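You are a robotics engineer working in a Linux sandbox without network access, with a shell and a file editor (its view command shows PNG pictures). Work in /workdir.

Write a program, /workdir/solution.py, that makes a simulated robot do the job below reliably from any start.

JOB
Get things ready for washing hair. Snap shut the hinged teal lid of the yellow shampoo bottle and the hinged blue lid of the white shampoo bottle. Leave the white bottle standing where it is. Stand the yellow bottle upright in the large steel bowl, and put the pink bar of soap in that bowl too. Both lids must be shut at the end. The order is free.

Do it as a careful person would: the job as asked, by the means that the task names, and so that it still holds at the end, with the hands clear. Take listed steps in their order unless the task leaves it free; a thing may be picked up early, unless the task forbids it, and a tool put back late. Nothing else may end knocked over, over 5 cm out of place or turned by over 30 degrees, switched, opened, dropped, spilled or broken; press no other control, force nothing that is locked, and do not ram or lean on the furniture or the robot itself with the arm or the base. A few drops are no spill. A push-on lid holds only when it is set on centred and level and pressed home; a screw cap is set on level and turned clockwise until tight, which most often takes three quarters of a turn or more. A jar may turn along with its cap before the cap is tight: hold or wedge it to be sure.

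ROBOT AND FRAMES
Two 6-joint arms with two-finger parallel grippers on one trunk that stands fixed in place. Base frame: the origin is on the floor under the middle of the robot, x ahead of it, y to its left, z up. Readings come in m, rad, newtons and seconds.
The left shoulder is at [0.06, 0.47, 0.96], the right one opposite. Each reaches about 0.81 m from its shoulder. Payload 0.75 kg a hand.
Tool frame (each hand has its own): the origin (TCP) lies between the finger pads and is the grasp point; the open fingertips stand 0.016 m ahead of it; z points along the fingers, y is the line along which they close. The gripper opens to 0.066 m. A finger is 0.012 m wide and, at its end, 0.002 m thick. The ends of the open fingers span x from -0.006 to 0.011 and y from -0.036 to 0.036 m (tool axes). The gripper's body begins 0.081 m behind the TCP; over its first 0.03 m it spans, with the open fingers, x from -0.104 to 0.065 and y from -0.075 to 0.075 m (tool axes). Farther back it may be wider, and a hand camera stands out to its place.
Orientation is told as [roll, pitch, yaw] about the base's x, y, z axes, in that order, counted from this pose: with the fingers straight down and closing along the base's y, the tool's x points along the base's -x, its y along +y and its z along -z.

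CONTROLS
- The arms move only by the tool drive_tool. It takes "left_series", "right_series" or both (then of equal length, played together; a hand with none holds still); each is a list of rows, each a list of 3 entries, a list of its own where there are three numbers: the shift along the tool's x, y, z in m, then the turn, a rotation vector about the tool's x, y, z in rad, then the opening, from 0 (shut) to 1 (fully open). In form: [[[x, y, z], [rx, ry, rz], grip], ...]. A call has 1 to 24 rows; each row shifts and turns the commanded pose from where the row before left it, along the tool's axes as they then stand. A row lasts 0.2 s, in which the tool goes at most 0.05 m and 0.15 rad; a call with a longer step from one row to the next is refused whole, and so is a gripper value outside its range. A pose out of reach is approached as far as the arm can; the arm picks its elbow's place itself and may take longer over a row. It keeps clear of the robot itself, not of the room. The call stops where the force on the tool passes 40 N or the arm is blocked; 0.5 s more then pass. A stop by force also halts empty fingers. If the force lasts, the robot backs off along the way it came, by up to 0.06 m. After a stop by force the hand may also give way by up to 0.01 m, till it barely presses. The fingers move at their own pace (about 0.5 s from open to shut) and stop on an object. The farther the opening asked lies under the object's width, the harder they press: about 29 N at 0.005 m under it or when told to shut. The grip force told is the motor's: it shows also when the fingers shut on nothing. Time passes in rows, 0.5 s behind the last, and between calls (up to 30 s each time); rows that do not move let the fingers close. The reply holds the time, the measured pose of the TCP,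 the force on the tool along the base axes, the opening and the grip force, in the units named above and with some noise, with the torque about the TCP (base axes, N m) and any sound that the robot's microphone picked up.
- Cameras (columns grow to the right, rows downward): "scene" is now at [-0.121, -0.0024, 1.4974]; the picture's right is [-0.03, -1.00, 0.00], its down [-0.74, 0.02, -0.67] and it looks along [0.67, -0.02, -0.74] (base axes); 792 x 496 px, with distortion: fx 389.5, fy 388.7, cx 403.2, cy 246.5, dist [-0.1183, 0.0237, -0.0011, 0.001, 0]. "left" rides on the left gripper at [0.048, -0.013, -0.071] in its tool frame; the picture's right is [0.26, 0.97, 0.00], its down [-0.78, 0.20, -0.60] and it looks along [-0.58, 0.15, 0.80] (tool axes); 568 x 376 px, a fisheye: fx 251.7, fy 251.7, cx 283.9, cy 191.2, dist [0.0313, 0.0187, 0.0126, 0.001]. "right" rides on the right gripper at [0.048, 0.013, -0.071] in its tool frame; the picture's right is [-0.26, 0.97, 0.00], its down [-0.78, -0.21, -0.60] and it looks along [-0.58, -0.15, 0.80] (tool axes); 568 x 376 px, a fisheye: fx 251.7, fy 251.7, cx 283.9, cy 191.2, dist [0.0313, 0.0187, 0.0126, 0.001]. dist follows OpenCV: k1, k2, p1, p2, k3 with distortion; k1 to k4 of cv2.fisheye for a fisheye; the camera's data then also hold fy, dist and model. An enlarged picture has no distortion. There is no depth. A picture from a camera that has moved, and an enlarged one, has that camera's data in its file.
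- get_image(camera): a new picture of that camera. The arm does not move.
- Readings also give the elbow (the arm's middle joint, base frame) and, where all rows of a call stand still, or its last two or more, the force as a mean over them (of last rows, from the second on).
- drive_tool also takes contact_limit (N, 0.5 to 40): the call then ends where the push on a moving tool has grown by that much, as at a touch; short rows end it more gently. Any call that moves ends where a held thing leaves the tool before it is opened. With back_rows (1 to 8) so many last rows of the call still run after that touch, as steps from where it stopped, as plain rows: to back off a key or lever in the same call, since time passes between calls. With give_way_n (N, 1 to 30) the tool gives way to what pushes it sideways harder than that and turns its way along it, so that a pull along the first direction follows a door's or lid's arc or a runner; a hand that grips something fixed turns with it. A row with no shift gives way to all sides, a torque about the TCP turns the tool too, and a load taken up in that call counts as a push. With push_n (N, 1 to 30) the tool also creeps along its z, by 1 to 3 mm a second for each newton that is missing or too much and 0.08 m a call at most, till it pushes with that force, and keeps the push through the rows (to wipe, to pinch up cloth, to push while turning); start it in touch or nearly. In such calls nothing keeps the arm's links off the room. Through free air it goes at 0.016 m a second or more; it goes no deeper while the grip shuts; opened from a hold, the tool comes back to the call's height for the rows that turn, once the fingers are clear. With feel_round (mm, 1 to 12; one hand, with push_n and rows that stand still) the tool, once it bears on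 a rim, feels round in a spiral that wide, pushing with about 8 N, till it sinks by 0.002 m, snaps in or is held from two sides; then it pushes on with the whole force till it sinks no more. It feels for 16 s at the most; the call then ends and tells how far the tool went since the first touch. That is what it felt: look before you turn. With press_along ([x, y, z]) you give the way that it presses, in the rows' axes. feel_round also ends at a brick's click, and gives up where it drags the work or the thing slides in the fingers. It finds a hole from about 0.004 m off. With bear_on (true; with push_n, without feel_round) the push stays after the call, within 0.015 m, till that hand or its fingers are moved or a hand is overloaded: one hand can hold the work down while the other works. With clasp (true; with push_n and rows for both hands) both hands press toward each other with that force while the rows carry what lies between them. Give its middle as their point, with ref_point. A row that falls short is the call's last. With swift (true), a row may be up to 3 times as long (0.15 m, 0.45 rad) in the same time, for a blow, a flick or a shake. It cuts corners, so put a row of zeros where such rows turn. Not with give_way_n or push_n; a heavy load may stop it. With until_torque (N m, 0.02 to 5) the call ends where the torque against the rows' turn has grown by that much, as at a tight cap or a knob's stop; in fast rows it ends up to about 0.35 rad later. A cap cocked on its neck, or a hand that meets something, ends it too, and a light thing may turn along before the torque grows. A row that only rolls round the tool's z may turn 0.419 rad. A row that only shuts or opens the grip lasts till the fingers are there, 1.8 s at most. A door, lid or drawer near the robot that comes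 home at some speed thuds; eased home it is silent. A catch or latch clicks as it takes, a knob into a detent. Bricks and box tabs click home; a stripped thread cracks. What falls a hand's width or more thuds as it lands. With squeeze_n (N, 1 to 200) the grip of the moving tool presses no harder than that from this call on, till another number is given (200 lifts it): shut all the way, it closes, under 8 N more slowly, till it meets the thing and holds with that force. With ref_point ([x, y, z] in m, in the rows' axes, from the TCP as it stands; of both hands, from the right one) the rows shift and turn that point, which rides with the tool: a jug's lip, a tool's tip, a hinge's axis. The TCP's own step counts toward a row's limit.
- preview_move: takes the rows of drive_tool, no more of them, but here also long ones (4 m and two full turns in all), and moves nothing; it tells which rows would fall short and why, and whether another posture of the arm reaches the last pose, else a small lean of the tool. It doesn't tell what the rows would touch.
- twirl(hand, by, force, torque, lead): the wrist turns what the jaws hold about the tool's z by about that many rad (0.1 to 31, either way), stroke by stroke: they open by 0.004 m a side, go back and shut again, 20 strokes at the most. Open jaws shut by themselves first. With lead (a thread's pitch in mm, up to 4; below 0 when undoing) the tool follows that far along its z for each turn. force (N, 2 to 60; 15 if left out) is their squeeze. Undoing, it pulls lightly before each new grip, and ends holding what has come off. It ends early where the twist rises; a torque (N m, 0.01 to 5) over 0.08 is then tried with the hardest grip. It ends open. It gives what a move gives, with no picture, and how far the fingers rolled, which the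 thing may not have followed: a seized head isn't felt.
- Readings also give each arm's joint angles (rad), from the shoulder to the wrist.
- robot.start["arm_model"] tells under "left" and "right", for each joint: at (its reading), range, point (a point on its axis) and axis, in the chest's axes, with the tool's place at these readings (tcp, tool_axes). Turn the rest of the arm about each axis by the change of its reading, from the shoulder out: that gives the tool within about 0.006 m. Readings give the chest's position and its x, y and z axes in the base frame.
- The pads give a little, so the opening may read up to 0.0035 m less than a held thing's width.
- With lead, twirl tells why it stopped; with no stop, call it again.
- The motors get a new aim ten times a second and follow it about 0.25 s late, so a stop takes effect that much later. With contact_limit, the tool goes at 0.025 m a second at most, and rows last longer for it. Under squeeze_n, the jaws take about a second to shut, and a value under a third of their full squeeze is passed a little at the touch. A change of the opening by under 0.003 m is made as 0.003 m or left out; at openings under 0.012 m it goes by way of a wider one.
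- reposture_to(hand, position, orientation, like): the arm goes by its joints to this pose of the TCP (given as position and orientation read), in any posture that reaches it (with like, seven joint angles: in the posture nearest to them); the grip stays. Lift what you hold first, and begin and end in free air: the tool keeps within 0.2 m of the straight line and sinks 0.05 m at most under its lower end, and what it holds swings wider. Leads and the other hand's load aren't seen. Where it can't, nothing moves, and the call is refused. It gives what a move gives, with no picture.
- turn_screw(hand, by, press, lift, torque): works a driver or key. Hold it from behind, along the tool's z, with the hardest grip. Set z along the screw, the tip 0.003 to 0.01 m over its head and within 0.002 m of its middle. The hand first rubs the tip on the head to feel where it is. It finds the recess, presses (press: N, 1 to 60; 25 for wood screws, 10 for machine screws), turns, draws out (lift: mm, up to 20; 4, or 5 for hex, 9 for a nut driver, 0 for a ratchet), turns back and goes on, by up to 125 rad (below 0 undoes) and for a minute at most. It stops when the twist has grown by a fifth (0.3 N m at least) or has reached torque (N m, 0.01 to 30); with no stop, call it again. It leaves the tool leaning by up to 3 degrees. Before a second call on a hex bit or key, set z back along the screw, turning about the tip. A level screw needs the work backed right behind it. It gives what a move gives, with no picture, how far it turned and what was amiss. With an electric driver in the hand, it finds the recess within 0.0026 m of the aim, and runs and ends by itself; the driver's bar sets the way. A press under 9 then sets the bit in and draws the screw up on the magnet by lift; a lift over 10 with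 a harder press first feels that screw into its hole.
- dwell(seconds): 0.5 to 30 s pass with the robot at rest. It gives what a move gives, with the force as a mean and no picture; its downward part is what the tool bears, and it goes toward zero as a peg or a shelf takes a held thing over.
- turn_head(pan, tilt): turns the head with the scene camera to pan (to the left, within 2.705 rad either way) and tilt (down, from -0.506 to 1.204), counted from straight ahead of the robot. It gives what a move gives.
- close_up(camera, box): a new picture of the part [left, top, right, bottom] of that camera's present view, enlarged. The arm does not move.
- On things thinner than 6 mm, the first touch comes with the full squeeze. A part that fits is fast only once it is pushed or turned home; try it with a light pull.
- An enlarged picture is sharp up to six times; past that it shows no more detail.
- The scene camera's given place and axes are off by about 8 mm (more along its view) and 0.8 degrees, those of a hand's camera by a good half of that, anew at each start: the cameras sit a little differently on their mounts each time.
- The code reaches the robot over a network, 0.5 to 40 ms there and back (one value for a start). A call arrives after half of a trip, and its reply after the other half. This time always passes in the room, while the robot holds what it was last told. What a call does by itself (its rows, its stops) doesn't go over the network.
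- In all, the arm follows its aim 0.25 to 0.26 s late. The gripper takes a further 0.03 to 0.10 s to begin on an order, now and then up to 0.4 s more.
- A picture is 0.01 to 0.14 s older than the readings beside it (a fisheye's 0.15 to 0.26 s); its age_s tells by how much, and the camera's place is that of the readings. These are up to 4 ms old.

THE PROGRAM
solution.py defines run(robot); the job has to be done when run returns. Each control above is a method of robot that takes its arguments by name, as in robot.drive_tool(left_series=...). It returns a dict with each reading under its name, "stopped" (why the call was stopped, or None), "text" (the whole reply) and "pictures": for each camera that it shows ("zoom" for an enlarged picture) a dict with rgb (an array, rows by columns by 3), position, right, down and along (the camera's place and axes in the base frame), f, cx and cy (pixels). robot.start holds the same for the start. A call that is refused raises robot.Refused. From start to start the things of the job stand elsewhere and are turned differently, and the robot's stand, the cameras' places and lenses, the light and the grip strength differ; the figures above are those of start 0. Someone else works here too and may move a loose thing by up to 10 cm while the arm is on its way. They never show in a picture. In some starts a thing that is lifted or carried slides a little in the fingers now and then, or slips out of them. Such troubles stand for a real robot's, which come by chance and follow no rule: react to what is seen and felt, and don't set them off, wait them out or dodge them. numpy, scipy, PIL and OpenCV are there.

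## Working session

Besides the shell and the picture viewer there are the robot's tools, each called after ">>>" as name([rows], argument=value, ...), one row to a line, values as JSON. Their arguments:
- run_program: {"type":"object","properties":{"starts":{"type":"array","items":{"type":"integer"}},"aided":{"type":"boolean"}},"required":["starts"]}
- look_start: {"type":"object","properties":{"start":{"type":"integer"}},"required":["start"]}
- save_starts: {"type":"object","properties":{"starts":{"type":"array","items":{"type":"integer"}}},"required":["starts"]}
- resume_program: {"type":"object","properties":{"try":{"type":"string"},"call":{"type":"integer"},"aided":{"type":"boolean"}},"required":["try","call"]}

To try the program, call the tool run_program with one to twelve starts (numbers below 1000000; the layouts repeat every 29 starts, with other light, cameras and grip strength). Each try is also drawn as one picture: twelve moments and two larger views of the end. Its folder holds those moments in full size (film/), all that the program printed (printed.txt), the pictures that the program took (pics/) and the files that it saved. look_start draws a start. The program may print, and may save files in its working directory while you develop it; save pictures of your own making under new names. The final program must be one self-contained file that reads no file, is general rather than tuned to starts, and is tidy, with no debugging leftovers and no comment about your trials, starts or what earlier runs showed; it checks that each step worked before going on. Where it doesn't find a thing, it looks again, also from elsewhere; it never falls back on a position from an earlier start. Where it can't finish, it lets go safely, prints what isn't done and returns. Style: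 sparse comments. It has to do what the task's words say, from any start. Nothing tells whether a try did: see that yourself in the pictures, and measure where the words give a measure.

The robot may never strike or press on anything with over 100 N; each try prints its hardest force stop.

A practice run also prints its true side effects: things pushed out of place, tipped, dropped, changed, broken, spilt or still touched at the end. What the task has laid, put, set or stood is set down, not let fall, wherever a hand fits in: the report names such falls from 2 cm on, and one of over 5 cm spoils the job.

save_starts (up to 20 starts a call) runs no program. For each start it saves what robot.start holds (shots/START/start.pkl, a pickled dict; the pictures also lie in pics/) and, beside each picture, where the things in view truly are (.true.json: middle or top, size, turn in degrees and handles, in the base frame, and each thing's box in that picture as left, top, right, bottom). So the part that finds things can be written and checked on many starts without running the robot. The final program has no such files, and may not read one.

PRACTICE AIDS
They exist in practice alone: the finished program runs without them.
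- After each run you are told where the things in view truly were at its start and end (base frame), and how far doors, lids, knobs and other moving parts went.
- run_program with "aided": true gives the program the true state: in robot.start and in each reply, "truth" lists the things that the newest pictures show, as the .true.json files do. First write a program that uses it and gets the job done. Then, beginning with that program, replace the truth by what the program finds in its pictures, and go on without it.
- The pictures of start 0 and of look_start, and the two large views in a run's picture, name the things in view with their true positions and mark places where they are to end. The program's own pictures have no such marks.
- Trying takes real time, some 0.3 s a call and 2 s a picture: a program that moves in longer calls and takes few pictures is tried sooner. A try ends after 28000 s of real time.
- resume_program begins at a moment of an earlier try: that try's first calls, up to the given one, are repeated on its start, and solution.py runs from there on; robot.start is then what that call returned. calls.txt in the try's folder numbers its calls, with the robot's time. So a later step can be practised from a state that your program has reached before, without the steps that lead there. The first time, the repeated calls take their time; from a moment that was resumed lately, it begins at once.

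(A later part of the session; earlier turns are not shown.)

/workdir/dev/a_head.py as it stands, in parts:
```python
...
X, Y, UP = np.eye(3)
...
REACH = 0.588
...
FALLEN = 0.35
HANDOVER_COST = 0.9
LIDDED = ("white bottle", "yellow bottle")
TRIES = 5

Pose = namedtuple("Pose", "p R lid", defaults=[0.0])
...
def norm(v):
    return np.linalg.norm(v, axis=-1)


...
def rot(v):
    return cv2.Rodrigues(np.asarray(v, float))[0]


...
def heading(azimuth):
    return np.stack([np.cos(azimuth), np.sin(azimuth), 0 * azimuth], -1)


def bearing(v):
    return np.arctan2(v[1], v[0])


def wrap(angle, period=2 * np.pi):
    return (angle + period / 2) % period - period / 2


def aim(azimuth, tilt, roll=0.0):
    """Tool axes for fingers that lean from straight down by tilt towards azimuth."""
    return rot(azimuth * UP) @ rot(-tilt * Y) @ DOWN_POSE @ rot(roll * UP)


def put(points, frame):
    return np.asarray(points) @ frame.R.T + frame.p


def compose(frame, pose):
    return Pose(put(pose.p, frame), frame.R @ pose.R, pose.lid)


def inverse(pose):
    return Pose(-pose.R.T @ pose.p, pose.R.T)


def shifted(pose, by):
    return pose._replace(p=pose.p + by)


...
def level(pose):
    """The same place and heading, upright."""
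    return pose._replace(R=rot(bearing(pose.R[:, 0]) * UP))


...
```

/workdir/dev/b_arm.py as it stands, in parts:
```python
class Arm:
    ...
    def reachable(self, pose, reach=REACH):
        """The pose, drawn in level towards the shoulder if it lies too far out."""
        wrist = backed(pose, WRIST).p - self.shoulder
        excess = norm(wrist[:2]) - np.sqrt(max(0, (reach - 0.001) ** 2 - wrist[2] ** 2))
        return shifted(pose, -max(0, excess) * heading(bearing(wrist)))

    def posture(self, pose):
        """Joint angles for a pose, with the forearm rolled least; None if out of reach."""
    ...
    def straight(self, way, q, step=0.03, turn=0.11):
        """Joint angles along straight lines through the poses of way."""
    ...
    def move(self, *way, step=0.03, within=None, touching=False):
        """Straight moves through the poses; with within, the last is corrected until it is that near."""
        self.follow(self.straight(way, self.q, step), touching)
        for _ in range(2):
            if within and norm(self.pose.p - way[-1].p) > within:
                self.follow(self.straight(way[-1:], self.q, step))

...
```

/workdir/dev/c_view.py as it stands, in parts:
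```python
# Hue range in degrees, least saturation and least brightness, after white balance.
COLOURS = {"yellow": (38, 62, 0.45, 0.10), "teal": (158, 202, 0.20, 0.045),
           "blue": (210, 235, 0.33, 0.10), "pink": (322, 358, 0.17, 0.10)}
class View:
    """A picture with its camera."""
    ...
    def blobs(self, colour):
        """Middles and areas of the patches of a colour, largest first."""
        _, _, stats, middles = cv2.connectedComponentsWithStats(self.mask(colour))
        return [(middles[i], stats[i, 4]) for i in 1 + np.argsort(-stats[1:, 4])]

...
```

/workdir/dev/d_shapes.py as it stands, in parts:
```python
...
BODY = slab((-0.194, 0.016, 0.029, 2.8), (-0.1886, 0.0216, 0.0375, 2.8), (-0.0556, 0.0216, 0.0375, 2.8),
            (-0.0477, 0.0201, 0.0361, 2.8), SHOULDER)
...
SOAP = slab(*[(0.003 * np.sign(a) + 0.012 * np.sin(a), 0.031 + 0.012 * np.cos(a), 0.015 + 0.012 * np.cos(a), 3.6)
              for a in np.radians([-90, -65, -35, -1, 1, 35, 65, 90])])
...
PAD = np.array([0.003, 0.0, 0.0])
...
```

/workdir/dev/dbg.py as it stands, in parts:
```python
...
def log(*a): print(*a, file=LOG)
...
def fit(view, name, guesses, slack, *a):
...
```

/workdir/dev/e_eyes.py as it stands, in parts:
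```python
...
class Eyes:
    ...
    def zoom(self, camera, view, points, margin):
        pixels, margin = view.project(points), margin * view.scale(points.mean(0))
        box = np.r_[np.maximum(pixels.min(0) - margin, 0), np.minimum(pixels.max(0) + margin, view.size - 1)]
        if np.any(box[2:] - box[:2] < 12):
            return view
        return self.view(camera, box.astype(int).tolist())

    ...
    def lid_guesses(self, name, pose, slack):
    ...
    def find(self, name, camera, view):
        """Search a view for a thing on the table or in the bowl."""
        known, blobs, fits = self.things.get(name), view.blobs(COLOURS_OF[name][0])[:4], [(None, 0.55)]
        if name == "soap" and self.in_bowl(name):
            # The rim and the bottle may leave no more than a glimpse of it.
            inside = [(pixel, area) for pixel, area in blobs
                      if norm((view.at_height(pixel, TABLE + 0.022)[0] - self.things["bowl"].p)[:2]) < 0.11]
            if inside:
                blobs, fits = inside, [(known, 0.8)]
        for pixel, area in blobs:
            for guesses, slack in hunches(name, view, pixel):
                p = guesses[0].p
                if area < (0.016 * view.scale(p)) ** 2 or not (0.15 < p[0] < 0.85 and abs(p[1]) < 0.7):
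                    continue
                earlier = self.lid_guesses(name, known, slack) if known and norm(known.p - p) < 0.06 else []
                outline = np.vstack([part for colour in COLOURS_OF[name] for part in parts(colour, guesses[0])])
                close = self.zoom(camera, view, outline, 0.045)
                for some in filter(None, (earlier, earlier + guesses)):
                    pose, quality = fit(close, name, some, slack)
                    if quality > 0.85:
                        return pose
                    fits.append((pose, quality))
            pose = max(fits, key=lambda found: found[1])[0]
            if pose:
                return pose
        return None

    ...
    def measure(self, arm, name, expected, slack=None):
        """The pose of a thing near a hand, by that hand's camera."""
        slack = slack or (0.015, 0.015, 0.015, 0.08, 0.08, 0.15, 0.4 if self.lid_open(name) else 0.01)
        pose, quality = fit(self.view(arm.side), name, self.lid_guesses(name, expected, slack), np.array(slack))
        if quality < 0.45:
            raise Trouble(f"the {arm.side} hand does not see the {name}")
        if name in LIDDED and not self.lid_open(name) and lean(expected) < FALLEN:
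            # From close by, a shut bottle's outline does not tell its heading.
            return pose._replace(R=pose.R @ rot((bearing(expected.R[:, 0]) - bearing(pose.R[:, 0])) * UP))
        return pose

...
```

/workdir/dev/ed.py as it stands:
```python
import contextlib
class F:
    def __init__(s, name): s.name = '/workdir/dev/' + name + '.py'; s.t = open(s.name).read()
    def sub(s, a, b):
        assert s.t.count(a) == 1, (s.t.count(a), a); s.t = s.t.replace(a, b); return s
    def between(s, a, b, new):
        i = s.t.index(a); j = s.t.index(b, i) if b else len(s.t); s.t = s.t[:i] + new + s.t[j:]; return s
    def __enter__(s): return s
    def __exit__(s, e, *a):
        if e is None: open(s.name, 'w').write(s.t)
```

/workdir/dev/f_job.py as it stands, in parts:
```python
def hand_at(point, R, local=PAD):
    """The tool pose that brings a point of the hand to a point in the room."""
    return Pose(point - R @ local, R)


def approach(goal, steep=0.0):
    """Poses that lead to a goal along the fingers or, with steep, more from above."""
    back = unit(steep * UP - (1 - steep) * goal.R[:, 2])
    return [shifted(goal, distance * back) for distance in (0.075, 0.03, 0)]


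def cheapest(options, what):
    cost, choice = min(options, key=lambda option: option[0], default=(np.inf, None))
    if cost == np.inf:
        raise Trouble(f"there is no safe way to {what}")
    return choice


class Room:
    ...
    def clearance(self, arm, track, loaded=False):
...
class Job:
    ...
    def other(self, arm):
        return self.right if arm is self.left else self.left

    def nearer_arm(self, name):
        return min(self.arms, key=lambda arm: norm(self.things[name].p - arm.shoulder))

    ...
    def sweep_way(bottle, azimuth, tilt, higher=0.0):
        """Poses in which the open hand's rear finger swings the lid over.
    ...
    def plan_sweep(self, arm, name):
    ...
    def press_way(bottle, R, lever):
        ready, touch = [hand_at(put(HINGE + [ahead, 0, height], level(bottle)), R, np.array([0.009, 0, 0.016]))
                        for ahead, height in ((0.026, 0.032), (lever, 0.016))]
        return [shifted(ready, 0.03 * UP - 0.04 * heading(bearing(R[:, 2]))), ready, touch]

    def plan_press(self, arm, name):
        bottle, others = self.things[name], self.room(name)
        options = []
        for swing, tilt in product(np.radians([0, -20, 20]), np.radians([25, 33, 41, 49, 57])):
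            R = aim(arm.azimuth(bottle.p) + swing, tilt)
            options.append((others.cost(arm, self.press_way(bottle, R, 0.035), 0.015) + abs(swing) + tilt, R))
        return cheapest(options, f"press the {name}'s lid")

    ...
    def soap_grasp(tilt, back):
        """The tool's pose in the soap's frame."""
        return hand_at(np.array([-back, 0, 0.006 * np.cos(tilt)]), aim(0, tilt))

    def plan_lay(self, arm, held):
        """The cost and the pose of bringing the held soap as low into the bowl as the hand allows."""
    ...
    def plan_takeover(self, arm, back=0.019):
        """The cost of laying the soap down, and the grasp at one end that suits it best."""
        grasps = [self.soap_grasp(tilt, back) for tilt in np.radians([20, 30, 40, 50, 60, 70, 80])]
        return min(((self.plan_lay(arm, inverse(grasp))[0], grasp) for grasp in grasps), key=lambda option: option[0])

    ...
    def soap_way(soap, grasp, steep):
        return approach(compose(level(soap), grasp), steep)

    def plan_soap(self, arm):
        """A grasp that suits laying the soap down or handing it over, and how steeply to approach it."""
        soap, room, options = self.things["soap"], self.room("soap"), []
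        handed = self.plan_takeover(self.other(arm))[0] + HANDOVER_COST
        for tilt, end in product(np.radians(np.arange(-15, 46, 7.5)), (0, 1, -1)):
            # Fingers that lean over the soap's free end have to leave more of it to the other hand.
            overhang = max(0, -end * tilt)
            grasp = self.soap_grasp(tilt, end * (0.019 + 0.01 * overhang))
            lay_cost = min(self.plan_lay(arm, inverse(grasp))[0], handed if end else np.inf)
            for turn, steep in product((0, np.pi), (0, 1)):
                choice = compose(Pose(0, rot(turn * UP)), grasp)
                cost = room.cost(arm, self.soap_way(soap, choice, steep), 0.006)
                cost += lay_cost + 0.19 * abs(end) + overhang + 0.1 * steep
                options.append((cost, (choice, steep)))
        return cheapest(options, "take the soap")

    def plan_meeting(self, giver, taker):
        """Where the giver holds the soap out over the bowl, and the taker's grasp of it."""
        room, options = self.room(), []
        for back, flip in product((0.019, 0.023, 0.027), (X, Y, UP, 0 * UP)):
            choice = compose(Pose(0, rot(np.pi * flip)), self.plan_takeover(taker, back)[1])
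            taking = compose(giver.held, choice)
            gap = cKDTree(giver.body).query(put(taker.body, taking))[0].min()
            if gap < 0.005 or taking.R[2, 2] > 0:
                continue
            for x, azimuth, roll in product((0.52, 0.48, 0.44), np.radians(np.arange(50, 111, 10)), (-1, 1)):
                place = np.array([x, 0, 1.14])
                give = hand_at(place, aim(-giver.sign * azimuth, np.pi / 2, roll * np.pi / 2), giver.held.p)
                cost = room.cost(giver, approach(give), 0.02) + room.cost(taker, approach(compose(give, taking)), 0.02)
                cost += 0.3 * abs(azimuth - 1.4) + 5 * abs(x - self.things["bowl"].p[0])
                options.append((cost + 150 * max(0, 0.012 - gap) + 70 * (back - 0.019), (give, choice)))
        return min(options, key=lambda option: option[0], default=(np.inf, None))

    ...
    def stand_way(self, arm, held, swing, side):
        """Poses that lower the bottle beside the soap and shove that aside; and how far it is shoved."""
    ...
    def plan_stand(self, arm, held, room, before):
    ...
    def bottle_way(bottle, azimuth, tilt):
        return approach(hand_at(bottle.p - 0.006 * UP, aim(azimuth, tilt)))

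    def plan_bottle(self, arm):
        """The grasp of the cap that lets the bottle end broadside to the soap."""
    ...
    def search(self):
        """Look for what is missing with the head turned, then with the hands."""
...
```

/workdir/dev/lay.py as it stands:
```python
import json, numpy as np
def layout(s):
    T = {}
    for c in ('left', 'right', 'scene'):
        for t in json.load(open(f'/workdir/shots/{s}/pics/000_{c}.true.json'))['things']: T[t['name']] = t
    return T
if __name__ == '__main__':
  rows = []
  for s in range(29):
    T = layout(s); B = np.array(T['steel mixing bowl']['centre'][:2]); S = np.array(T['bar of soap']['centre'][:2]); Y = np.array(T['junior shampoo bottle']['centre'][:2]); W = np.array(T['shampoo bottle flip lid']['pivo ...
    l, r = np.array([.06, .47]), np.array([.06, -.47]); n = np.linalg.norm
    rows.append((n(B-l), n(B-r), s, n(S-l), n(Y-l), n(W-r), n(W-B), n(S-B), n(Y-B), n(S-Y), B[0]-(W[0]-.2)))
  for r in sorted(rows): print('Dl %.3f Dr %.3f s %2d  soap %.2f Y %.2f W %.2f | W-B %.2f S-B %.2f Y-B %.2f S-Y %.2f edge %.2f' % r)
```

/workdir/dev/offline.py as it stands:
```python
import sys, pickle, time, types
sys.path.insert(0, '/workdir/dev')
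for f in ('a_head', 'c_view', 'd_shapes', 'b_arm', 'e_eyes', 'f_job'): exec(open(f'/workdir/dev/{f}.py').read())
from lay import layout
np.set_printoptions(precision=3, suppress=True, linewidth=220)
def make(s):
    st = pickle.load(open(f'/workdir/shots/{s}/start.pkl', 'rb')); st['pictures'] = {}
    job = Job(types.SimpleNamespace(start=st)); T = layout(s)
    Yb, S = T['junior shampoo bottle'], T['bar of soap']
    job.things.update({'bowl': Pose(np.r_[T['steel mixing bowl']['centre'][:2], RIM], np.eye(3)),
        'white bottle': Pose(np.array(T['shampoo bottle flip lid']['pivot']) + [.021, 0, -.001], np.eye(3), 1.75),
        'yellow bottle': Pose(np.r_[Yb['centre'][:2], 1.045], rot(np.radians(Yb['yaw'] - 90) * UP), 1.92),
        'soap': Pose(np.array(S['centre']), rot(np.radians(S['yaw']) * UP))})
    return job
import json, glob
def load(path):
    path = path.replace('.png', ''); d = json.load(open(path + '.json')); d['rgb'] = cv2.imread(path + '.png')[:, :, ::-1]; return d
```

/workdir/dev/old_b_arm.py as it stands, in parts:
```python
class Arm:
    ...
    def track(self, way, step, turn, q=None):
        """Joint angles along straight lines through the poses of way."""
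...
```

```bash
cd /workdir/dev; ls ../runs/045_start203/pics | head -20 | tr '\n' ' '; cat > t_dark2.py <<'E'
from offline import *
n = 0; ratios = []
for r in sorted(sum([glob.glob(f'/workdir/runs/{g}') for g in sys.argv[1:]], [])):
    for f in sorted(glob.glob(r + '/pics/*scene.png'))[1:] + sorted(glob.glob(r + '/pics/*zoom.png')):
        v = View(load(f)); out = []
        for s, b in ((.2, .045), (.16, .03)):
            COLOURS['teal'] = (158, 202, s, b); out.append(v.blobs('teal'))
        if not out[0] or out[0][0][1] < 40: continue
        n += 1; ratios.append(out[1][0][1] / out[0][0][1])
        if norm(out[0][0][0] - out[1][0][0]) > .2 * out[0][0][1] ** .5 or ratios[-1] > 1.5: print(f[14:], [[(p.round().tolist(), int(a)) for p, a in o[:2]] for o in out])
print(n, np.percentile(ratios, [5, 50, 95, 100]))
E
time python t_dark2.py '034*' '042*' '043*' '045*' | tail -30
```

```text
000_left.json 000_left.png 000_right.json 000_right.png 000_scene.json 000_scene.png 006_scene.json 006_scene.png 007_zoom.json 007_zoom.png 008_zoom.json 008_zoom.png 009_zoom.json 009_zoom.png 010_zoom.json 010_zoom.png 013_right.json 013_right.png 014_right.json 014_right.png 034_start174/pics/152_zoom.png [[([530.0, 282.0], 48), ([558.0, 280.0], 12)], [([556.0, 280.0], 72), ([531.0, 282.0], 63)]]
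042_start173/pics/179_zoom.png [[([410.0, 124.0], 60)], [([411.0, 124.0], 103)]]
042_start178/pics/006_scene.png [[([293.0, 143.0], 155), ([307.0, 155.0], 143)], [([300.0, 149.0], 322)]]
042_start178/pics/040_scene.png [[([294.0, 143.0], 159), ([307.0, 155.0], 145)], [([300.0, 149.0], 323)]]
042_start180/pics/144_zoom.png [[([186.0, 102.0], 69), ([206.0, 101.0], 39)], [([194.0, 102.0], 128), ([234.0, 99.0], 54)]]
042_start180/pics/164_zoom.png [[([156.0, 153.0], 48), ([171.0, 152.0], 21)], [([161.0, 153.0], 87), ([182.0, 151.0], 36)]]
042_start181/pics/006_scene.png [[([209.0, 158.0], 353), ([184.0, 150.0], 211)], [([199.0, 155.0], 588), ([378.0, 443.0], 27)]]
042_start181/pics/045_scene.png [[([209.0, 158.0], 356), ([184.0, 150.0], 208)], [([199.0, 155.0], 583), ([739.0, 492.0], 35)]]
042_start201/pics/144_zoom.png [[([429.0, 112.0], 117)], [([428.0, 110.0], 194), ([1.0, 132.0], 9)]]
042_start202/pics/146_zoom.png [[([407.0, 122.0], 65)], [([409.0, 122.0], 126), ([412.0, 104.0], 12)]]
043_start178/pics/006_scene.png [[([293.0, 143.0], 155), ([307.0, 155.0], 143)], [([300.0, 149.0], 322)]]
043_start178/pics/043_scene.png [[([294.0, 143.0], 159), ([307.0, 155.0], 145)], [([300.0, 149.0], 322)]]
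043_start196/pics/113_zoom.png [[([378.0, 28.0], 81), ([369.0, 47.0], 36)], [([367.0, 38.0], 1752), ([401.0, 71.0], 308)]]
043_start196/pics/146_zoom.png [[([410.0, 126.0], 166), ([429.0, 78.0], 124)], [([133.0, 95.0], 1056), ([409.0, 126.0], 264)]]
043_start199/pics/008_zoom.png [[([411.0, 182.0], 4278), ([345.0, 116.0], 3998)], [([346.0, 116.0], 4388), ([411.0, 181.0], 4339)]]
043_start199/pics/039_zoom.png [[([411.0, 182.0], 4268), ([345.0, 116.0], 4014)], [([346.0, 116.0], 4392), ([411.0, 182.0], 4335)]]
043_start207/pics/008_zoom.png [[([426.0, 178.0], 4222), ([361.0, 119.0], 3803)], [([365.0, 117.0], 4492), ([426.0, 178.0], 4277)]]
043_start207/pics/042_zoom.png [[([426.0, 178.0], 4236), ([361.0, 119.0], 3802)], [([365.0, 117.0], 4478), ([426.0, 178.0], 4280)]]
043_start236/pics/005_scene.png [[([295.0, 143.0], 154), ([309.0, 156.0], 150)], [([309.0, 156.0], 166), ([295.0, 143.0], 165)]]
043_start236/pics/008_zoom.png [[([425.0, 178.0], 4325), ([358.0, 118.0], 3697)], [([362.0, 117.0], 4406), ([424.0, 178.0], 4355)]]
045_start206/pics/129_zoom.png [[([380.0, 132.0], 125), ([426.0, 102.0], 25)], [([384.0, 126.0], 358), ([425.0, 100.0], 43)]]
045_start208/pics/008_zoom.png [[([399.0, 203.0], 4889), ([375.0, 121.0], 4556)], [([381.0, 121.0], 5608), ([399.0, 203.0], 4951)]]
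045_start208/pics/046_zoom.png [[([399.0, 203.0], 4886), ([375.0, 121.0], 4515)], [([381.0, 121.0], 5606), ([399.0, 203.0], 4958)]]
045_start236/pics/169_scene.png [[([440.0, 114.0], 42)], [([438.0, 113.0], 68)]]
045_start236/pics/008_zoom.png [[([425.0, 179.0], 4392), ([357.0, 118.0], 3749)], [([362.0, 118.0], 4463), ([425.0, 179.0], 4432)]]
045_start236/pics/049_zoom.png [[([427.0, 177.0], 4313), ([359.0, 117.0], 3644)], [([364.0, 117.0], 4404), ([427.0, 177.0], 4350)]]
045_start265/pics/005_scene.png [[([302.0, 146.0], 177), ([287.0, 132.0], 176)], [([287.0, 132.0], 187), ([302.0, 146.0], 182)]]
045_start265/pics/048_scene.png [[([302.0, 146.0], 178), ([287.0, 132.0], 173)], [([287.0, 132.0], 186), ([302.0, 146.0], 186)]]
045_start265/pics/051_zoom.png [[([368.0, 119.0], 3936), ([302.0, 61.0], 3354)], [([306.0, 61.0], 4018), ([367.0, 119.0], 3976)]]
693 [ 1.009  1.027  1.23  21.63 ]
real	2m0.734s
user	1m57.732s
sys	0m4.421s
```

```bash
cd /workdir/dev; cat > an_q.py <<'E'
import sys, glob, re, numpy as np, collections
D = collections.defaultdict(list)
for f in sorted(sum([glob.glob(f'/workdir/runs/{g}/log.txt') for g in sys.argv[1:]], [])):
    step = None
    for l in open(f):
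        m = re.match(r'> (sweep|press|take_stock|take_bottle|stand_bottle|take_soap|hand_over|grasp|lay_soap|release|let_go|right_bottle)', l)
        if m: step = m.group(1)
        m = re.search(r'fit(\d+) (\w+).* q=([\d.]+).*err \[([^]]*)\]', l)
        if m and step in ('sweep', 'press', 'take_bottle', 'take_soap', 'hand_over', 'right_bottle'):
            e = np.linalg.norm(list(map(float, m[4].split())))
            D[step, m[2], 'bad' if e > 28 else 'ok'].append(float(m[3]))
for k, v in sorted(D.items()): print(k, len(v), np.percentile(v, [0, 1, 5, 50, 100]).round(2), np.sort(v)[:6] if k[2] == 'ok' else np.sort(v)[-8:])
E
python an_q.py '028*' '029*' '03[2-4]*' '04[1-5]*'
```

```text
('hand_over', 'soap', 'bad') 6 [0.9  0.9  0.9  0.91 0.98] [0.9  0.9  0.91 0.91 0.95 0.98]
('hand_over', 'soap', 'ok') 145 [0.86 0.88 0.92 0.98 1.  ] [0.86 0.87 0.89 0.9  0.91 0.91]
('press', 'white', 'ok') 218 [0.86 0.93 0.97 1.   1.  ] [0.86 0.86 0.93 0.94 0.94 0.95]
('press', 'yellow', 'ok') 277 [0.67 0.7  0.75 0.96 1.  ] [0.67 0.69 0.7  0.7  0.71 0.71]
('right_bottle', 'yellow', 'bad') 2 [0.74 0.74 0.75 0.86 0.97] [0.74 0.97]
('right_bottle', 'yellow', 'ok') 20 [0.69 0.7  0.73 0.94 1.  ] [0.69 0.73 0.75 0.75 0.81 0.85]
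('sweep', 'white', 'bad') 6 [0.96 0.96 0.96 0.98 1.  ] [0.96 0.97 0.97 0.98 1.   1.  ]
('sweep', 'white', 'ok') 326 [0.62 0.7  0.78 0.96 1.  ] [0.62 0.67 0.7  0.7  0.7  0.74]
('sweep', 'yellow', 'bad') 5 [0.86 0.86 0.86 0.91 0.94] [0.86 0.88 0.91 0.91 0.94]
('sweep', 'yellow', 'ok') 314 [0.65 0.66 0.69 0.86 0.99] [0.65 0.65 0.66 0.66 0.66 0.67]
('take_bottle', 'yellow', 'bad') 2 [0.98 0.98 0.98 0.98 0.98] [0.98 0.98]
('take_bottle', 'yellow', 'ok') 279 [0.71 0.74 0.8  0.89 1.  ] [0.71 0.71 0.72 0.74 0.77 0.77]
('take_soap', 'soap', 'bad') 11 [0.05 0.05 0.06 0.48 1.  ] [0.45 0.47 0.48 0.5  0.94 0.96 0.97 1.  ]
('take_soap', 'soap', 'ok') 267 [0.92 0.94 0.96 1.   1.  ] [0.92 0.94 0.94 0.94 0.94 0.95]
```

```bash
cd /workdir/dev; cat > t_moved.py <<'E'
from offline import *
from multiprocessing import Pool
def case(s, k):
    job = make(s); rng = np.random.default_rng(1000 * s + k); T = job.things
    for n in LIDDED: T[n] = T[n]._replace(lid=0.0)
    for _ in range(100):
        p = T['soap'].p + rng.uniform(.05, .095) * heading(rng.uniform(0, 2 * np.pi))
        if norm((p - T['bowl'].p)[:2]) > .163 and norm((p - T['yellow bottle'].p)[:2]) > .095 and p[0] - (T['white bottle'].p[0] - .19) > .05: break
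    T['soap'] = Pose(p, rot(rng.normal(0, .12) * UP) @ T['soap'].R)
    return job
def one(a):
    job = case(*a); T = job.things; p = T['soap'].p
    try: job.plan_soap(job.nearer_arm('soap')); ok = True
    except Trouble: ok = False
    return a, ok, round(norm((p - T['bowl'].p)[:2]), 3), round(norm((p - T['yellow bottle'].p)[:2]), 3), round(np.degrees(wrap(bearing(T['soap'].R[:, 0]) - bearing(p - T['bowl'].p), np.pi))), round(norm((p - job.left.shoulder)[:2]), 3)
if __name__ == '__main__':
    R = Pool(2).map(one, [(s, k) for s in range(29) for k in range(int(sys.argv[1]))])
    bad = [r for r in R if not r[1]]; print(len(bad), 'of', len(R))
    for r in bad: print(r)
    pickle.dump([r[0] for r in bad], open('/tmp/bad.pkl', 'wb'))
E
time OMP_NUM_THREADS=1 python t_moved.py 10
```

```text
27 of 290
((0, 0), False, np.float64(0.191), np.float64(0.145), -56, np.float64(0.572))
((0, 2), False, np.float64(0.165), np.float64(0.177), 85, np.float64(0.52))
((0, 4), False, np.float64(0.167), np.float64(0.163), 87, np.float64(0.536))
((0, 6), False, np.float64(0.191), np.float64(0.137), -77, np.float64(0.534))
((0, 7), False, np.float64(0.187), np.float64(0.145), -70, np.float64(0.563))
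((0, 9), False, np.float64(0.194), np.float64(0.141), -63, np.float64(0.568))
((9, 1), False, np.float64(0.168), np.float64(0.213), -90, np.float64(0.565))
((9, 8), False, np.float64(0.174), np.float64(0.2), -84, np.float64(0.572))
((12, 6), False, np.float64(0.314), np.float64(0.138), 41, np.float64(0.602))
((14, 4), False, np.float64(0.203), np.float64(0.182), -61, np.float64(0.587))
((15, 2), False, np.float64(0.164), np.float64(0.101), -55, np.float64(0.521))
((15, 3), False, np.float64(0.169), np.float64(0.097), -47, np.float64(0.52))
((15, 6), False, np.float64(0.178), np.float64(0.158), -74, np.float64(0.484))
((19, 5), False, np.float64(0.197), np.float64(0.102), -11, np.float64(0.451))
((22, 0), False, np.float64(0.193), np.float64(0.189), -46, np.float64(0.586))
((22, 3), False, np.float64(0.191), np.float64(0.168), -15, np.float64(0.625))
((22, 4), False, np.float64(0.258), np.float64(0.105), -30, np.float64(0.574))
((22, 5), False, np.float64(0.214), np.float64(0.148), -40, np.float64(0.599))
((22, 7), False, np.float64(0.19), np.float64(0.172), -18, np.float64(0.613))
((26, 1), False, np.float64(0.196), np.float64(0.154), 83, np.float64(0.565))
((26, 2), False, np.float64(0.201), np.float64(0.129), 74, np.float64(0.529))
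((28, 2), False, np.float64(0.178), np.float64(0.191), -33, np.float64(0.671))
((28, 3), False, np.float64(0.171), np.float64(0.191), -51, np.float64(0.648))
((28, 4), False, np.float64(0.232), np.float64(0.14), -27, np.float64(0.656))
((28, 6), False, np.float64(0.189), np.float64(0.201), -66, np.float64(0.573))
((28, 7), False, np.float64(0.213), np.float64(0.168), -33, np.float64(0.68))
((28, 8), False, np.float64(0.175), np.float64(0.19), -32, np.float64(0.662))
real	4m4.005s
user	7m56.051s
sys	0m0.442s
```

```bash
cd /workdir/dev; cat > /tmp/e.py <<'E'
from ed import F
with F('c_view') as f:
    f.sub('(158, 202, 0.20, 0.045)', '(158, 202, 0.20, 0.03)')
with F('e_eyes') as f:
    f.sub('if quality < 0.45:', 'if quality < (0.45 if name in LIDDED else 0.6):')
    f.sub('''                earlier = self.lid_guesses(name, known, slack) if known and norm(known.p - p) < 0.06 else []
''', '''                earlier = []
                if known and norm(known.p - p) < 0.06:
                    earlier = self.lid_guesses(name, shifted(known, (p - known.p) * UP), slack)
''')
with F('f_job') as f:
    f.between('    def plan_soap(', '    def plan_meeting', '''    def soap_grasps(self, arm):
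        """The grasps that suit laying the soap down or handing it over: cost, grasp and steepness of approach."""
        handed = self.plan_takeover(self.other(arm))[0] + HANDOVER_COST
        for tilt, end in product(np.radians(np.arange(-15, 46, 7.5)), (0, 1, -1)):
            # Fingers that lean over the soap's free end have to leave more of it to the other hand.
            overhang = max(0, -end * tilt)
            grasp = self.soap_grasp(tilt, end * (0.019 + 0.01 * overhang))
            cost = min(self.plan_lay(arm, inverse(grasp))[0], handed if end else np.inf) + 0.19 * abs(end) + overhang
            for turn, steep in product((0, np.pi), (0, 1)):
                if cost < np.inf:
                    yield cost + 0.1 * steep, (compose(Pose(0, rot(turn * UP)), grasp), steep)

    def plan_soap(self, arm):
        soap, room = self.things["soap"], self.room("soap")
        return cheapest([(cost + room.cost(arm, self.soap_way(soap, *choice), 0.006), choice)
                         for cost, choice in self.soap_grasps(arm)], "take the soap")

    @staticmethod
    def shove_way(soap, along, R):
        """Poses in which the fingertips come down beside the soap and shove it along."""
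        slant = max(0, -R[:, 2] @ along)
        behind = (SOAP @ soap.R.T @ along).min() - 0.018 - 0.03 * slant
        start = hand_at(soap.p + behind * along - 0.004 * UP, R, PAD + 0.016 * UP)
        return approach(start, 0.5) + [shifted(start, (SHOVE + 0.012 + 0.015 * slant) * along)]

    def plan_shove(self, arm):
        soap, grasps, options = level(self.things["soap"]), list(self.soap_grasps(arm)), []
        before, room = self.room(), self.room("soap")
        for azimuth in np.radians(np.arange(0, 360, 30)):
            along, shoves = heading(azimuth), []
            after = shifted(soap, SHOVE * along)
            # Nothing is known of the table nearer than the soap and the bowl.
            if after.p[0] < min(soap.p[0], self.things["bowl"].p[0] - 0.05) - 0.001:
                continue
            for turn, tilt in product(np.radians([0, 30, -30, 150, 180, 210]), np.radians([-15, 0, 15, 30, 45])):
                way = self.shove_way(soap, along, aim(azimuth + turn, tilt))
                cost = room.cost(arm, way, 0.006) + abs(np.sin(turn))
                if cost < np.inf and before.cost(arm, way[:3], 0.002) < np.inf:
                    shoves.append((cost, aim(azimuth + turn, tilt)))
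            if shoves:
                taking = min(cost + room.cost(arm, self.soap_way(after, *choice), 0.006) for cost, choice in grasps)
                options += [(cost + min(taking, 9), (along, R)) for cost, R in shoves]
        return cheapest(options, "shove the soap into the open")

''')
with F('a_head') as f:
    f.sub('HANDOVER_COST = 0.9\n', 'HANDOVER_COST = 0.9\nSHOVE = 0.06\n')
E
PYTHONPATH=. python /tmp/e.py; cp /tmp/bad.pkl bad.pkl
cat > t_shove.py <<'E'
from t_moved import *
def two(a):
    job = case(*a); T = job.things; arm = job.nearer_arm('soap'); out = [a]
    for i in range(3):
        t0 = time.time()
        try: along, R = job.plan_shove(arm)
        except Trouble: return out + ['NO SHOVE']
        way = job.shove_way(T['soap'], along, R)
        out += [f'az {np.degrees(bearing(along)):.0f} hand {np.degrees(wrap(bearing(-R[:, 0] + R[:, 2]) - bearing(along))):.0f} tilt {np.degrees(np.arcsin(R[2, 0])):.0f} c {job.room("soap").cost(arm, way, .006):.1f} {time.time() - t0:.0f}s']
        T['soap'] = shifted(T['soap'], SHOVE * along)
        try: job.plan_soap(arm); return out + ['ok']
        except Trouble: pass
    return out + ['STILL']
for r in Pool(2).map(two, pickle.load(open('bad.pkl', 'rb'))): print(*r)
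E
time OMP_NUM_THREADS=1 python t_shove.py
```

```text
(0, 0) NO SHOVE
(0, 2) az 90 hand -150 tilt -45 c 1.4 4s ok
(0, 4) az -30 hand -30 tilt -15 c 0.8 3s NO SHOVE
(0, 6) az 30 hand -30 tilt -45 c 1.2 3s ok
(0, 7) NO SHOVE
(0, 9) NO SHOVE
(9, 1) az 90 hand -180 tilt -45 c 1.0 5s ok
(9, 8) az 90 hand -180 tilt -45 c 0.7 5s ok
(12, 6) az 30 hand 0 tilt -30 c 0.0 3s ok
(14, 4) az 150 hand 150 tilt -30 c 0.6 3s ok
(15, 2) az -60 hand 0 tilt -45 c 0.6 4s NO SHOVE
(15, 3) az -60 hand 0 tilt -45 c 0.4 4s NO SHOVE
(15, 6) az 90 hand -150 tilt -30 c 1.1 11s ok
(19, 5) az -90 hand 30 tilt -45 c 0.6 9s ok
(22, 0) az 90 hand -150 tilt -30 c 0.7 2s ok
(22, 3) az -30 hand 0 tilt -45 c 0.8 1s NO SHOVE
(22, 4) az 120 hand -150 tilt -45 c 3.6 3s ok
(22, 5) az -30 hand 0 tilt -30 c 0.0 2s az 0 hand -30 tilt -45 c 0.4 1s az 0 hand -30 tilt -45 c 0.4 1s STILL
(22, 7) az -30 hand -30 tilt -30 c 0.0 2s az -30 hand -30 tilt -45 c 1.0 1s NO SHOVE
(26, 1) NO SHOVE
(26, 2) NO SHOVE
(28, 2) az -30 hand -30 tilt -45 c 1.2 1s NO SHOVE
(28, 3) az -30 hand -30 tilt -45 c 0.4 1s NO SHOVE
(28, 4) az 0 hand 0 tilt -45 c 0.7 1s NO SHOVE
(28, 6) az 90 hand -150 tilt -45 c 0.3 2s ok
(28, 7) az -30 hand 0 tilt -45 c 1.0 1s NO SHOVE
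(28, 8) az -30 hand -30 tilt -45 c 0.9 1s NO SHOVE
real	1m10.359s
user	2m13.191s
sys	0m0.116s
```

```bash
cd /workdir/dev; cat > t_plot.py <<'E'
from t_moved import *
ims = []
for a in pickle.load(open('bad.pkl', 'rb')):
    job = case(*a); T = job.things; im = np.full((200, 220, 3), 255, np.uint8); c = T['soap'].p
    px = lambda p: np.round(np.stack([110 - (np.asarray(p)[..., 1] - c[1]) * 420, 100 - (np.asarray(p)[..., 0] - c[0]) * 420], -1)).astype(np.int32)
    cv2.circle(im, tuple(px(T['bowl'].p).tolist()), int(.13 * 420), (90, 90, 90), 1)
    cv2.fillConvexPoly(im, cv2.convexHull(px(put(SOAP, T['soap']))), (180, 105, 255)); cv2.fillConvexPoly(im, cv2.convexHull(px(put(BODY, T['yellow bottle']))), (0, 200, 230))
    cv2.line(im, tuple(px(c).tolist()), tuple(px(job.left.shoulder).tolist()), (255, 0, 0), 1)
    e = px([T['white bottle'].p[0] - .19, 0])[1]; cv2.line(im, (0, int(e)), (220, int(e)), (0, 0, 0), 1)
    cv2.putText(im, f'{a} {norm((c - job.left.shoulder)[:2]):.2f}', (3, 12), 0, .42, (0, 0, 200)); cv2.rectangle(im, (0, 0), (219, 199), (200, 200, 200)); ims.append(im)
ims += [ims[0] * 0] * (-len(ims) % 7)
cv2.imwrite('/tmp/m.png', np.vstack([np.hstack(ims[i:i + 7]) for i in range(0, len(ims), 7)]))
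E
python t_plot.py
```

```text
(no output)
```

View /tmp/m.png

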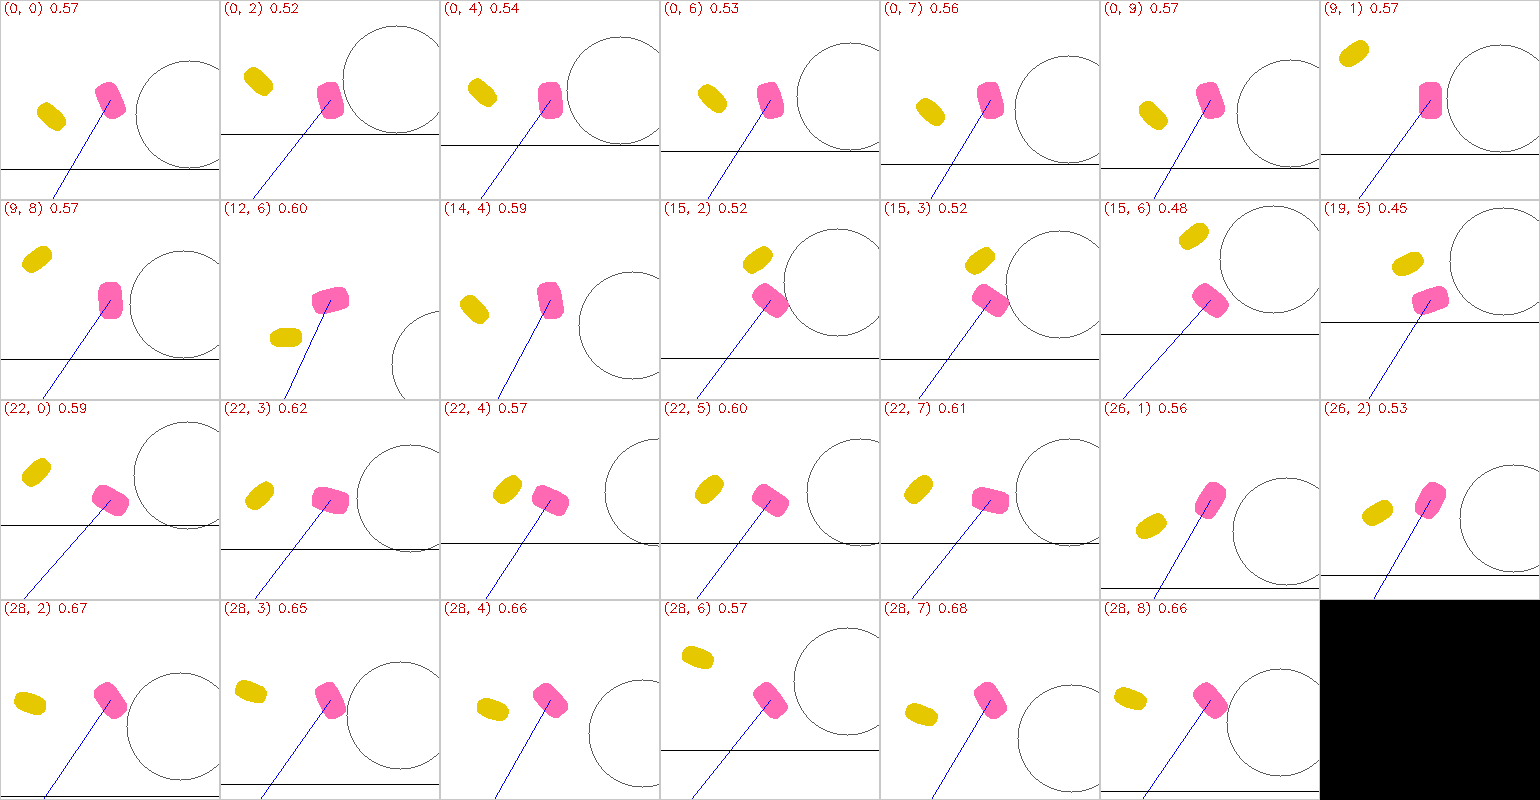

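```bash
cd /workdir/dev; cat > t_side.py <<'E'
from t_moved import *
def two(a):
    job = case(*a); T = job.things; arm = job.nearer_arm('soap'); room = job.room('soap'); G = list(job.soap_grasps(arm)); out = [str(a).ljust(8)]
    for side, yaw, margin in ((8, 0, .006), (15, 0, .006), (15, 0, .003), (15, 8, .006), (22, 0, .006)):
        best = np.inf
        for s in (-side, side):
          for y in {-yaw, 0, yaw}:
            for c, (g, steep) in G:
                g2 = shifted(compose(Pose(0, rot(np.radians(y) * UP) @ rot(np.radians(s) * X)), g), 0.025 * abs(np.radians(s)) * UP)
                best = min(best, c + room.cost(arm, job.soap_way(T['soap'], g2, steep), margin))
        out.append(f'{best:5.1f}')
    return out
for r in Pool(2).map(two, pickle.load(open('bad.pkl', 'rb'))): print(*r)
E
time OMP_NUM_THREADS=1 python t_side.py
```

```text
(0, 0)     2.2   1.8   1.4   1.8   inf
(0, 2)     inf   inf   1.4   1.5   1.2
(0, 4)     inf   inf   1.5   1.5   1.2
(0, 6)     inf   1.3   1.0   0.9   0.6
(0, 7)     inf   2.1   1.7   2.0   1.2
(0, 9)     2.3   1.8   1.6   1.8   inf
(9, 1)     inf   inf   1.5   1.8   1.6
(9, 8)     inf   inf   1.8   1.9   1.5
(12, 6)    inf   0.8   0.8   0.8   0.9
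(14, 4)    1.8   1.1   0.9   0.9   0.7
(15, 2)    inf   inf   1.7   inf   1.1
(15, 3)    inf   inf   2.0   inf   1.2
(15, 6)    1.5   1.0   0.8   0.5   0.5
(19, 5)    0.7   0.1   0.0   0.0   0.0
(22, 0)    1.1   1.1   1.1   1.1   1.1
(22, 3)    1.8   1.1   1.1   1.1   1.1
(22, 4)    1.4   1.1   1.1   1.1   1.1
(22, 5)    inf   1.1   1.1   1.1   1.1
(22, 7)    1.1   1.1   1.1   1.1   1.1
(26, 1)    1.2   2.0   1.8   2.0   inf
(26, 2)    1.2   1.2   1.0   1.2   1.0
(28, 2)    inf   inf   inf   inf   inf
(28, 3)    inf   inf   inf   inf   inf
(28, 4)    inf   inf   inf   2.4   1.7
(28, 6)    2.2   1.3   1.2   1.1   1.2
(28, 7)    inf   inf   inf   inf   inf
(28, 8)    inf   inf   inf   inf   inf
real	1m8.579s
user	2m15.432s
sys	0m0.139s
```

```bash
cd /workdir/dev; cat > /tmp/e.py <<'E'
from ed import F
with F('f_job') as f:
    f.between('    def soap_grasps(', '    def plan_meeting', '''    def plan_soap(self, arm):
        """A grasp that suits laying the soap down or handing it over, and how steeply to approach it."""
        soap, room, options = self.things["soap"], self.room("soap"), []
        handed = self.plan_takeover(self.other(arm))[0] + HANDOVER_COST
        for tilt, end in product(np.radians(np.arange(-15, 46, 7.5)), (0, 1, -1)):
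            # Fingers that lean over the soap's free end have to leave more of it to the other hand.
            overhang = max(0, -end * tilt)
            grasp = self.soap_grasp(tilt, end * (0.019 + 0.01 * overhang))
            cost = min(self.plan_lay(arm, inverse(grasp))[0], handed if end else np.inf) + 0.19 * abs(end) + overhang
            for turn, aslant, steep in product((0, np.pi), np.radians([0, -8, 8, -15, 15, -21, 21]), (0, 1)):
                choice = compose(Pose(0.025 * abs(aslant) * UP, rot(turn * UP) @ rot(aslant * X)), grasp), steep
                risk = 4 * abs(aslant) + 6 * aslant ** 2 + 0.1 * steep
                options.append((cost + risk + room.cost(arm, self.soap_way(soap, *choice), 0.006), choice))
        return cheapest(options, "take the soap")

''')
    f.sub("        arm.move(way[0], step=0.015)\n", "        arm.move(arm.reachable(way[0]), step=0.015)\n")
with F('a_head') as f:
    f.sub('SHOVE = 0.06\n', '')
E
PYTHONPATH=. python /tmp/e.py
cat > t_167.py <<'E'
from offline import *
job = make(22); T = job.things; arm = job.left
T['white bottle'] = T['white bottle']._replace(lid=0); T['soap'] = Pose(np.array([.563, -.091, .874]), rot(np.radians(-139) * UP)); T['bowl'] = shifted(T['bowl'], [.001, 0, 0])
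def upp(p, yaw, up): return Pose(np.array(p), rot(np.cross(UP, np.radians([*up, 0]))) @ rot(np.radians(yaw) * UP))
hand = Pose(np.array([.578, .267, 1.072]), aim(.6555, 1.2217)); del T['yellow bottle']; room = job.room()
for up in ([0, 0], [-1.3, -3.8], [-3, -3], [3, 3]):
  held = compose(inverse(hand), upp([.573, .266, 1.062], 46, up)); print(up)
  for swing, side in product(np.radians([0, -12, 12, -24, 24]), (-1, 1)):
    way, shove = job.stand_way(arm, held, swing, side)
    q = arm.posture(way[0])
    try: gap = room.clearance(arm, arm.straight(way[1:], q))
    except Trouble: gap = np.nan
    if side == 1: print(end=f'   sw {np.degrees(swing):4.0f}')
    print(end=f' [side {side} stretch {max(map(arm.stretch, way)):.3f} shove {shove:.3f} gap {gap:.3f}]' + ('\n' if side == 1 else ''))
E
python t_167.py
```

```text
[0, 0]
 [side -1 stretch 0.583 shove 0.047 gap 0.054]   sw    0 [side 1 stretch 0.656 shove 0.036 gap nan]
 [side -1 stretch 0.587 shove 0.045 gap 0.053]   sw  -12 [side 1 stretch 0.659 shove 0.034 gap nan]
 [side -1 stretch 0.592 shove 0.053 gap 0.055]   sw   12 [side 1 stretch 0.667 shove 0.042 gap nan]
 [side -1 stretch 0.603 shove 0.050 gap 0.054]   sw  -24 [side 1 stretch 0.677 shove 0.039 gap nan]
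 [side -1 stretch 0.610 shove 0.059 gap nan]   sw   24 [side 1 stretch 0.687 shove 0.048 gap nan]
[-1.3, -3.8]
 [side -1 stretch 0.591 shove 0.047 gap 0.059]   sw    0 [side 1 stretch 0.664 shove 0.036 gap nan]
 [side -1 stretch 0.595 shove 0.044 gap 0.059]   sw  -12 [side 1 stretch 0.666 shove 0.033 gap nan]
 [side -1 stretch 0.599 shove 0.053 gap 0.060]   sw   12 [side 1 stretch 0.675 shove 0.042 gap nan]
 [side -1 stretch 0.610 shove 0.049 gap nan]   sw  -24 [side 1 stretch 0.684 shove 0.038 gap nan]
 [side -1 stretch 0.617 shove 0.060 gap nan]   sw   24 [side 1 stretch 0.695 shove 0.049 gap nan]
[-3, -3]
 [side -1 stretch 0.593 shove 0.047 gap 0.060]   sw    0 [side 1 stretch 0.666 shove 0.036 gap nan]
 [side -1 stretch 0.597 shove 0.044 gap 0.060]   sw  -12 [side 1 stretch 0.668 shove 0.034 gap nan]
 [side -1 stretch 0.601 shove 0.053 gap 0.060]   sw   12 [side 1 stretch 0.677 shove 0.042 gap nan]
 [side -1 stretch 0.612 shove 0.049 gap nan]   sw  -24 [side 1 stretch 0.686 shove 0.039 gap nan]
 [side -1 stretch 0.619 shove 0.059 gap nan]   sw   24 [side 1 stretch 0.697 shove 0.049 gap nan]
[3, 3]
 [side -1 stretch 0.575 shove 0.047 gap 0.048]   sw    0 [side 1 stretch 0.647 shove 0.036 gap nan]
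 [side -1 stretch 0.578 shove 0.045 gap 0.047]   sw  -12 [side 1 stretch 0.650 shove 0.034 gap nan]
 [side -1 stretch 0.583 shove 0.053 gap 0.050]   sw   12 [side 1 stretch 0.658 shove 0.042 gap nan]
 [side -1 stretch 0.595 shove 0.050 gap 0.048]   sw  -24 [side 1 stretch 0.669 shove 0.039 gap nan]
 [side -1 stretch 0.602 shove 0.059 gap 0.051]   sw   24 [side 1 stretch 0.679 shove 0.048 gap nan]
```

```bash
cd /workdir/dev; cat > t_all.py <<'E'
from offline import *
from multiprocessing import Pool
def one(s):
    job = make(s); T = job.things; out = {}; D = lambda a: int(round(np.degrees(a)))
    st = lambda arm, way: '%.3f' % max(map(arm.stretch, way))
    for n in LIDDED:
        arm = job.nearer_arm(n); c = job.plan_sweep(arm, n); out['sweep' + n[0]] = (D(c[0]), D(c[1]), st(arm, job.sweep_way(T[n], *c)))
        T[n] = T[n]._replace(lid=0.); R = job.plan_press(arm, n); out['press' + n[0]] = (D(np.arccos(-R[2, 2])), st(arm, job.press_way(T[n], R, .036)))
    arm = job.left; g, steep = job.plan_soap(arm); out['soap'] = (D(np.arcsin(-g.R[2, 0])), D(np.arcsin(g.R[2, 1])), round(float(g.p[0]), 3), steep, st(arm, job.soap_way(T['soap'], g, steep)))
    alone = job.plan_lay(arm, inverse(g))[0]; layer = job.right if job.plan_takeover(job.right)[0] + HANDOVER_COST < alone else arm
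    az = layer.azimuth(T['bowl'].p); T['soap'] = Pose(np.r_[T['bowl'].p[:2], .869] + .008 * heading(az), rot(az * UP))
    c = job.plan_bottle(arm); way = job.bottle_way(T['yellow bottle'], *c); held = compose(inverse(way[-1]), level(T['yellow bottle']))
    cost, p = job.plan_stand(arm, held, job.room('yellow bottle'), []); w2, shove = job.stand_way(arm, held, *p)
    out['bottle'] = (D(c[0]), D(c[1]), st(arm, way), st(arm, w2), round(float(shove), 3), 'bend %.2f' % arm.posture(w2[-1])[4])
    return out
R = Pool(2).map(one, range(29))
if sys.argv[1] == 'save': pickle.dump(R, open('/tmp/plans.pkl', 'wb')); [print(s, r['soap'], r['bottle']) for s, r in enumerate(R)]
else:
    for s, (a, b) in enumerate(zip(pickle.load(open('/tmp/plans.pkl', 'rb')), R)):
        for k in a:
            if a[k] != b[k]: print(s, k, a[k], '->', b[k])
E
time OMP_NUM_THREADS=1 python t_all.py save
cat > /tmp/e.py <<'E'
from ed import F
with F('f_job') as f:
    f.sub('''        q = arm.posture(way[0]) if max(map(arm.stretch, way)) < REACH else None
''', '''        excess = max(map(arm.stretch, way)) - REACH
        q = arm.posture(way[0]) if excess < 0.006 else None
''')
    f.sub("+ max(0, np.abs(track[:, 3:]).max() - 2.0))", "+ max(0, np.abs(track[:, 3:]).max() - 2.0) + 100 * max(0, excess + 0.01))")
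E
PYTHONPATH=. python /tmp/e.py; echo AFTER; OMP_NUM_THREADS=1 python t_all.py cmp
```

```text
0 (30, 0, -0.003, 0, '0.431') (42, 63, '0.463', '0.575', 0.039, 'bend 0.28')
1 (22, 0, -0.016, 0, '0.391') (-15, 63, '0.432', '0.571', 0.04, 'bend 0.35')
2 (22, 0, 0.003, 0, '0.368') (-71, 56, '0.461', '0.575', 0.04, 'bend 0.46')
3 (30, 0, 0.003, 0, '0.369') (-73, 63, '0.530', '0.575', 0.041, 'bend 0.31')
4 (-7, 0, -0.022, 0, '0.538') (-70, 63, '0.535', '0.578', 0.058, 'bend 0.48')
5 (0, 0, -0.016, 0, '0.484') (5, 63, '0.493', '0.575', 0.039, 'bend 0.45')
6 (30, 0, 0.003, 0, '0.377') (-33, 63, '0.399', '0.575', 0.039, 'bend 0.30')
7 (22, 0, 0.003, 0, '0.336') (27, 56, '0.435', '0.566', 0.039, 'bend 0.39')
8 (15, 0, 0.003, 0, '0.374') (40, 56, '0.562', '0.574', 0.047, 'bend 0.41')
9 (38, 0, -0.002, 0, '0.429') (-45, 63, '0.477', '0.575', 0.041, 'bend 0.32')
10 (30, 0, -0.003, 0, '0.370') (-72, 63, '0.474', '0.575', 0.039, 'bend 0.30')
11 (30, 0, -0.003, 0, '0.342') (-49, 63, '0.381', '0.575', 0.04, 'bend 0.31')
12 (15, 0, -0.003, 1, '0.547') (-78, 63, '0.465', '0.575', 0.042, 'bend 0.27')
13 (0, 0, 0.022, 0, '0.511') (11, 63, '0.440', '0.575', 0.039, 'bend 0.41')
14 (30, 0, -0.003, 0, '0.467') (49, 63, '0.484', '0.575', 0.04, 'bend 0.27')
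15 (30, 0, 0.003, 0, '0.487') (-44, 63, '0.452', '0.575', 0.041, 'bend 0.27')
16 (30, 0, 0.003, 0, '0.407') (-96, 63, '0.555', '0.575', 0.042, 'bend 0.27')
17 (22, 0, -0.003, 0, '0.384') (-70, 56, '0.504', '0.575', 0.04, 'bend 0.45')
18 (0, 0, 0.022, 0, '0.486') (-79, 63, '0.567', '0.575', 0.039, 'bend 0.42')
19 (22, 0, -0.003, 0, '0.377') (-67, 56, '0.449', '0.575', 0.039, 'bend 0.42')
20 (15, 0, 0.003, 0, '0.424') (-91, 63, '0.405', '0.575', 0.039, 'bend 0.28')
21 (7, 0, -0.016, 0, '0.518') (-54, 63, '0.493', '0.575', 0.041, 'bend 0.42')
22 (0, 0, -0.016, 0, '0.566') (53, 70, '0.571', '0.575', 0.039, 'bend 0.30')
23 (15, 0, 0.003, 0, '0.423') (-104, 56, '0.552', '0.575', 0.039, 'bend 0.43')
24 (7, 0, 0.003, 0, '0.486') (-8, 63, '0.285', '0.575', 0.039, 'bend 0.28')
25 (0, 0, 0.016, 0, '0.532') (43, 63, '0.573', '0.565', 0.047, 'bend 0.35')
26 (30, 0, 0.016, 0, '0.367') (-63, 56, '0.407', '0.571', 0.04, 'bend 0.40')
27 (22, 0, -0.003, 0, '0.481') (41, 63, '0.557', '0.560', 0.039, 'bend 0.31')
28 (0, 8, 0.022, 0, '0.572') (-3, 63, '0.447', '0.575', 0.043, 'bend 0.43')
AFTER
3 pressy (25, '0.579') -> (33, '0.549')
5 pressy (25, '0.579') -> (33, '0.549')
real	3m16.123s
user	5m51.422s
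sys	0m0.159s
```

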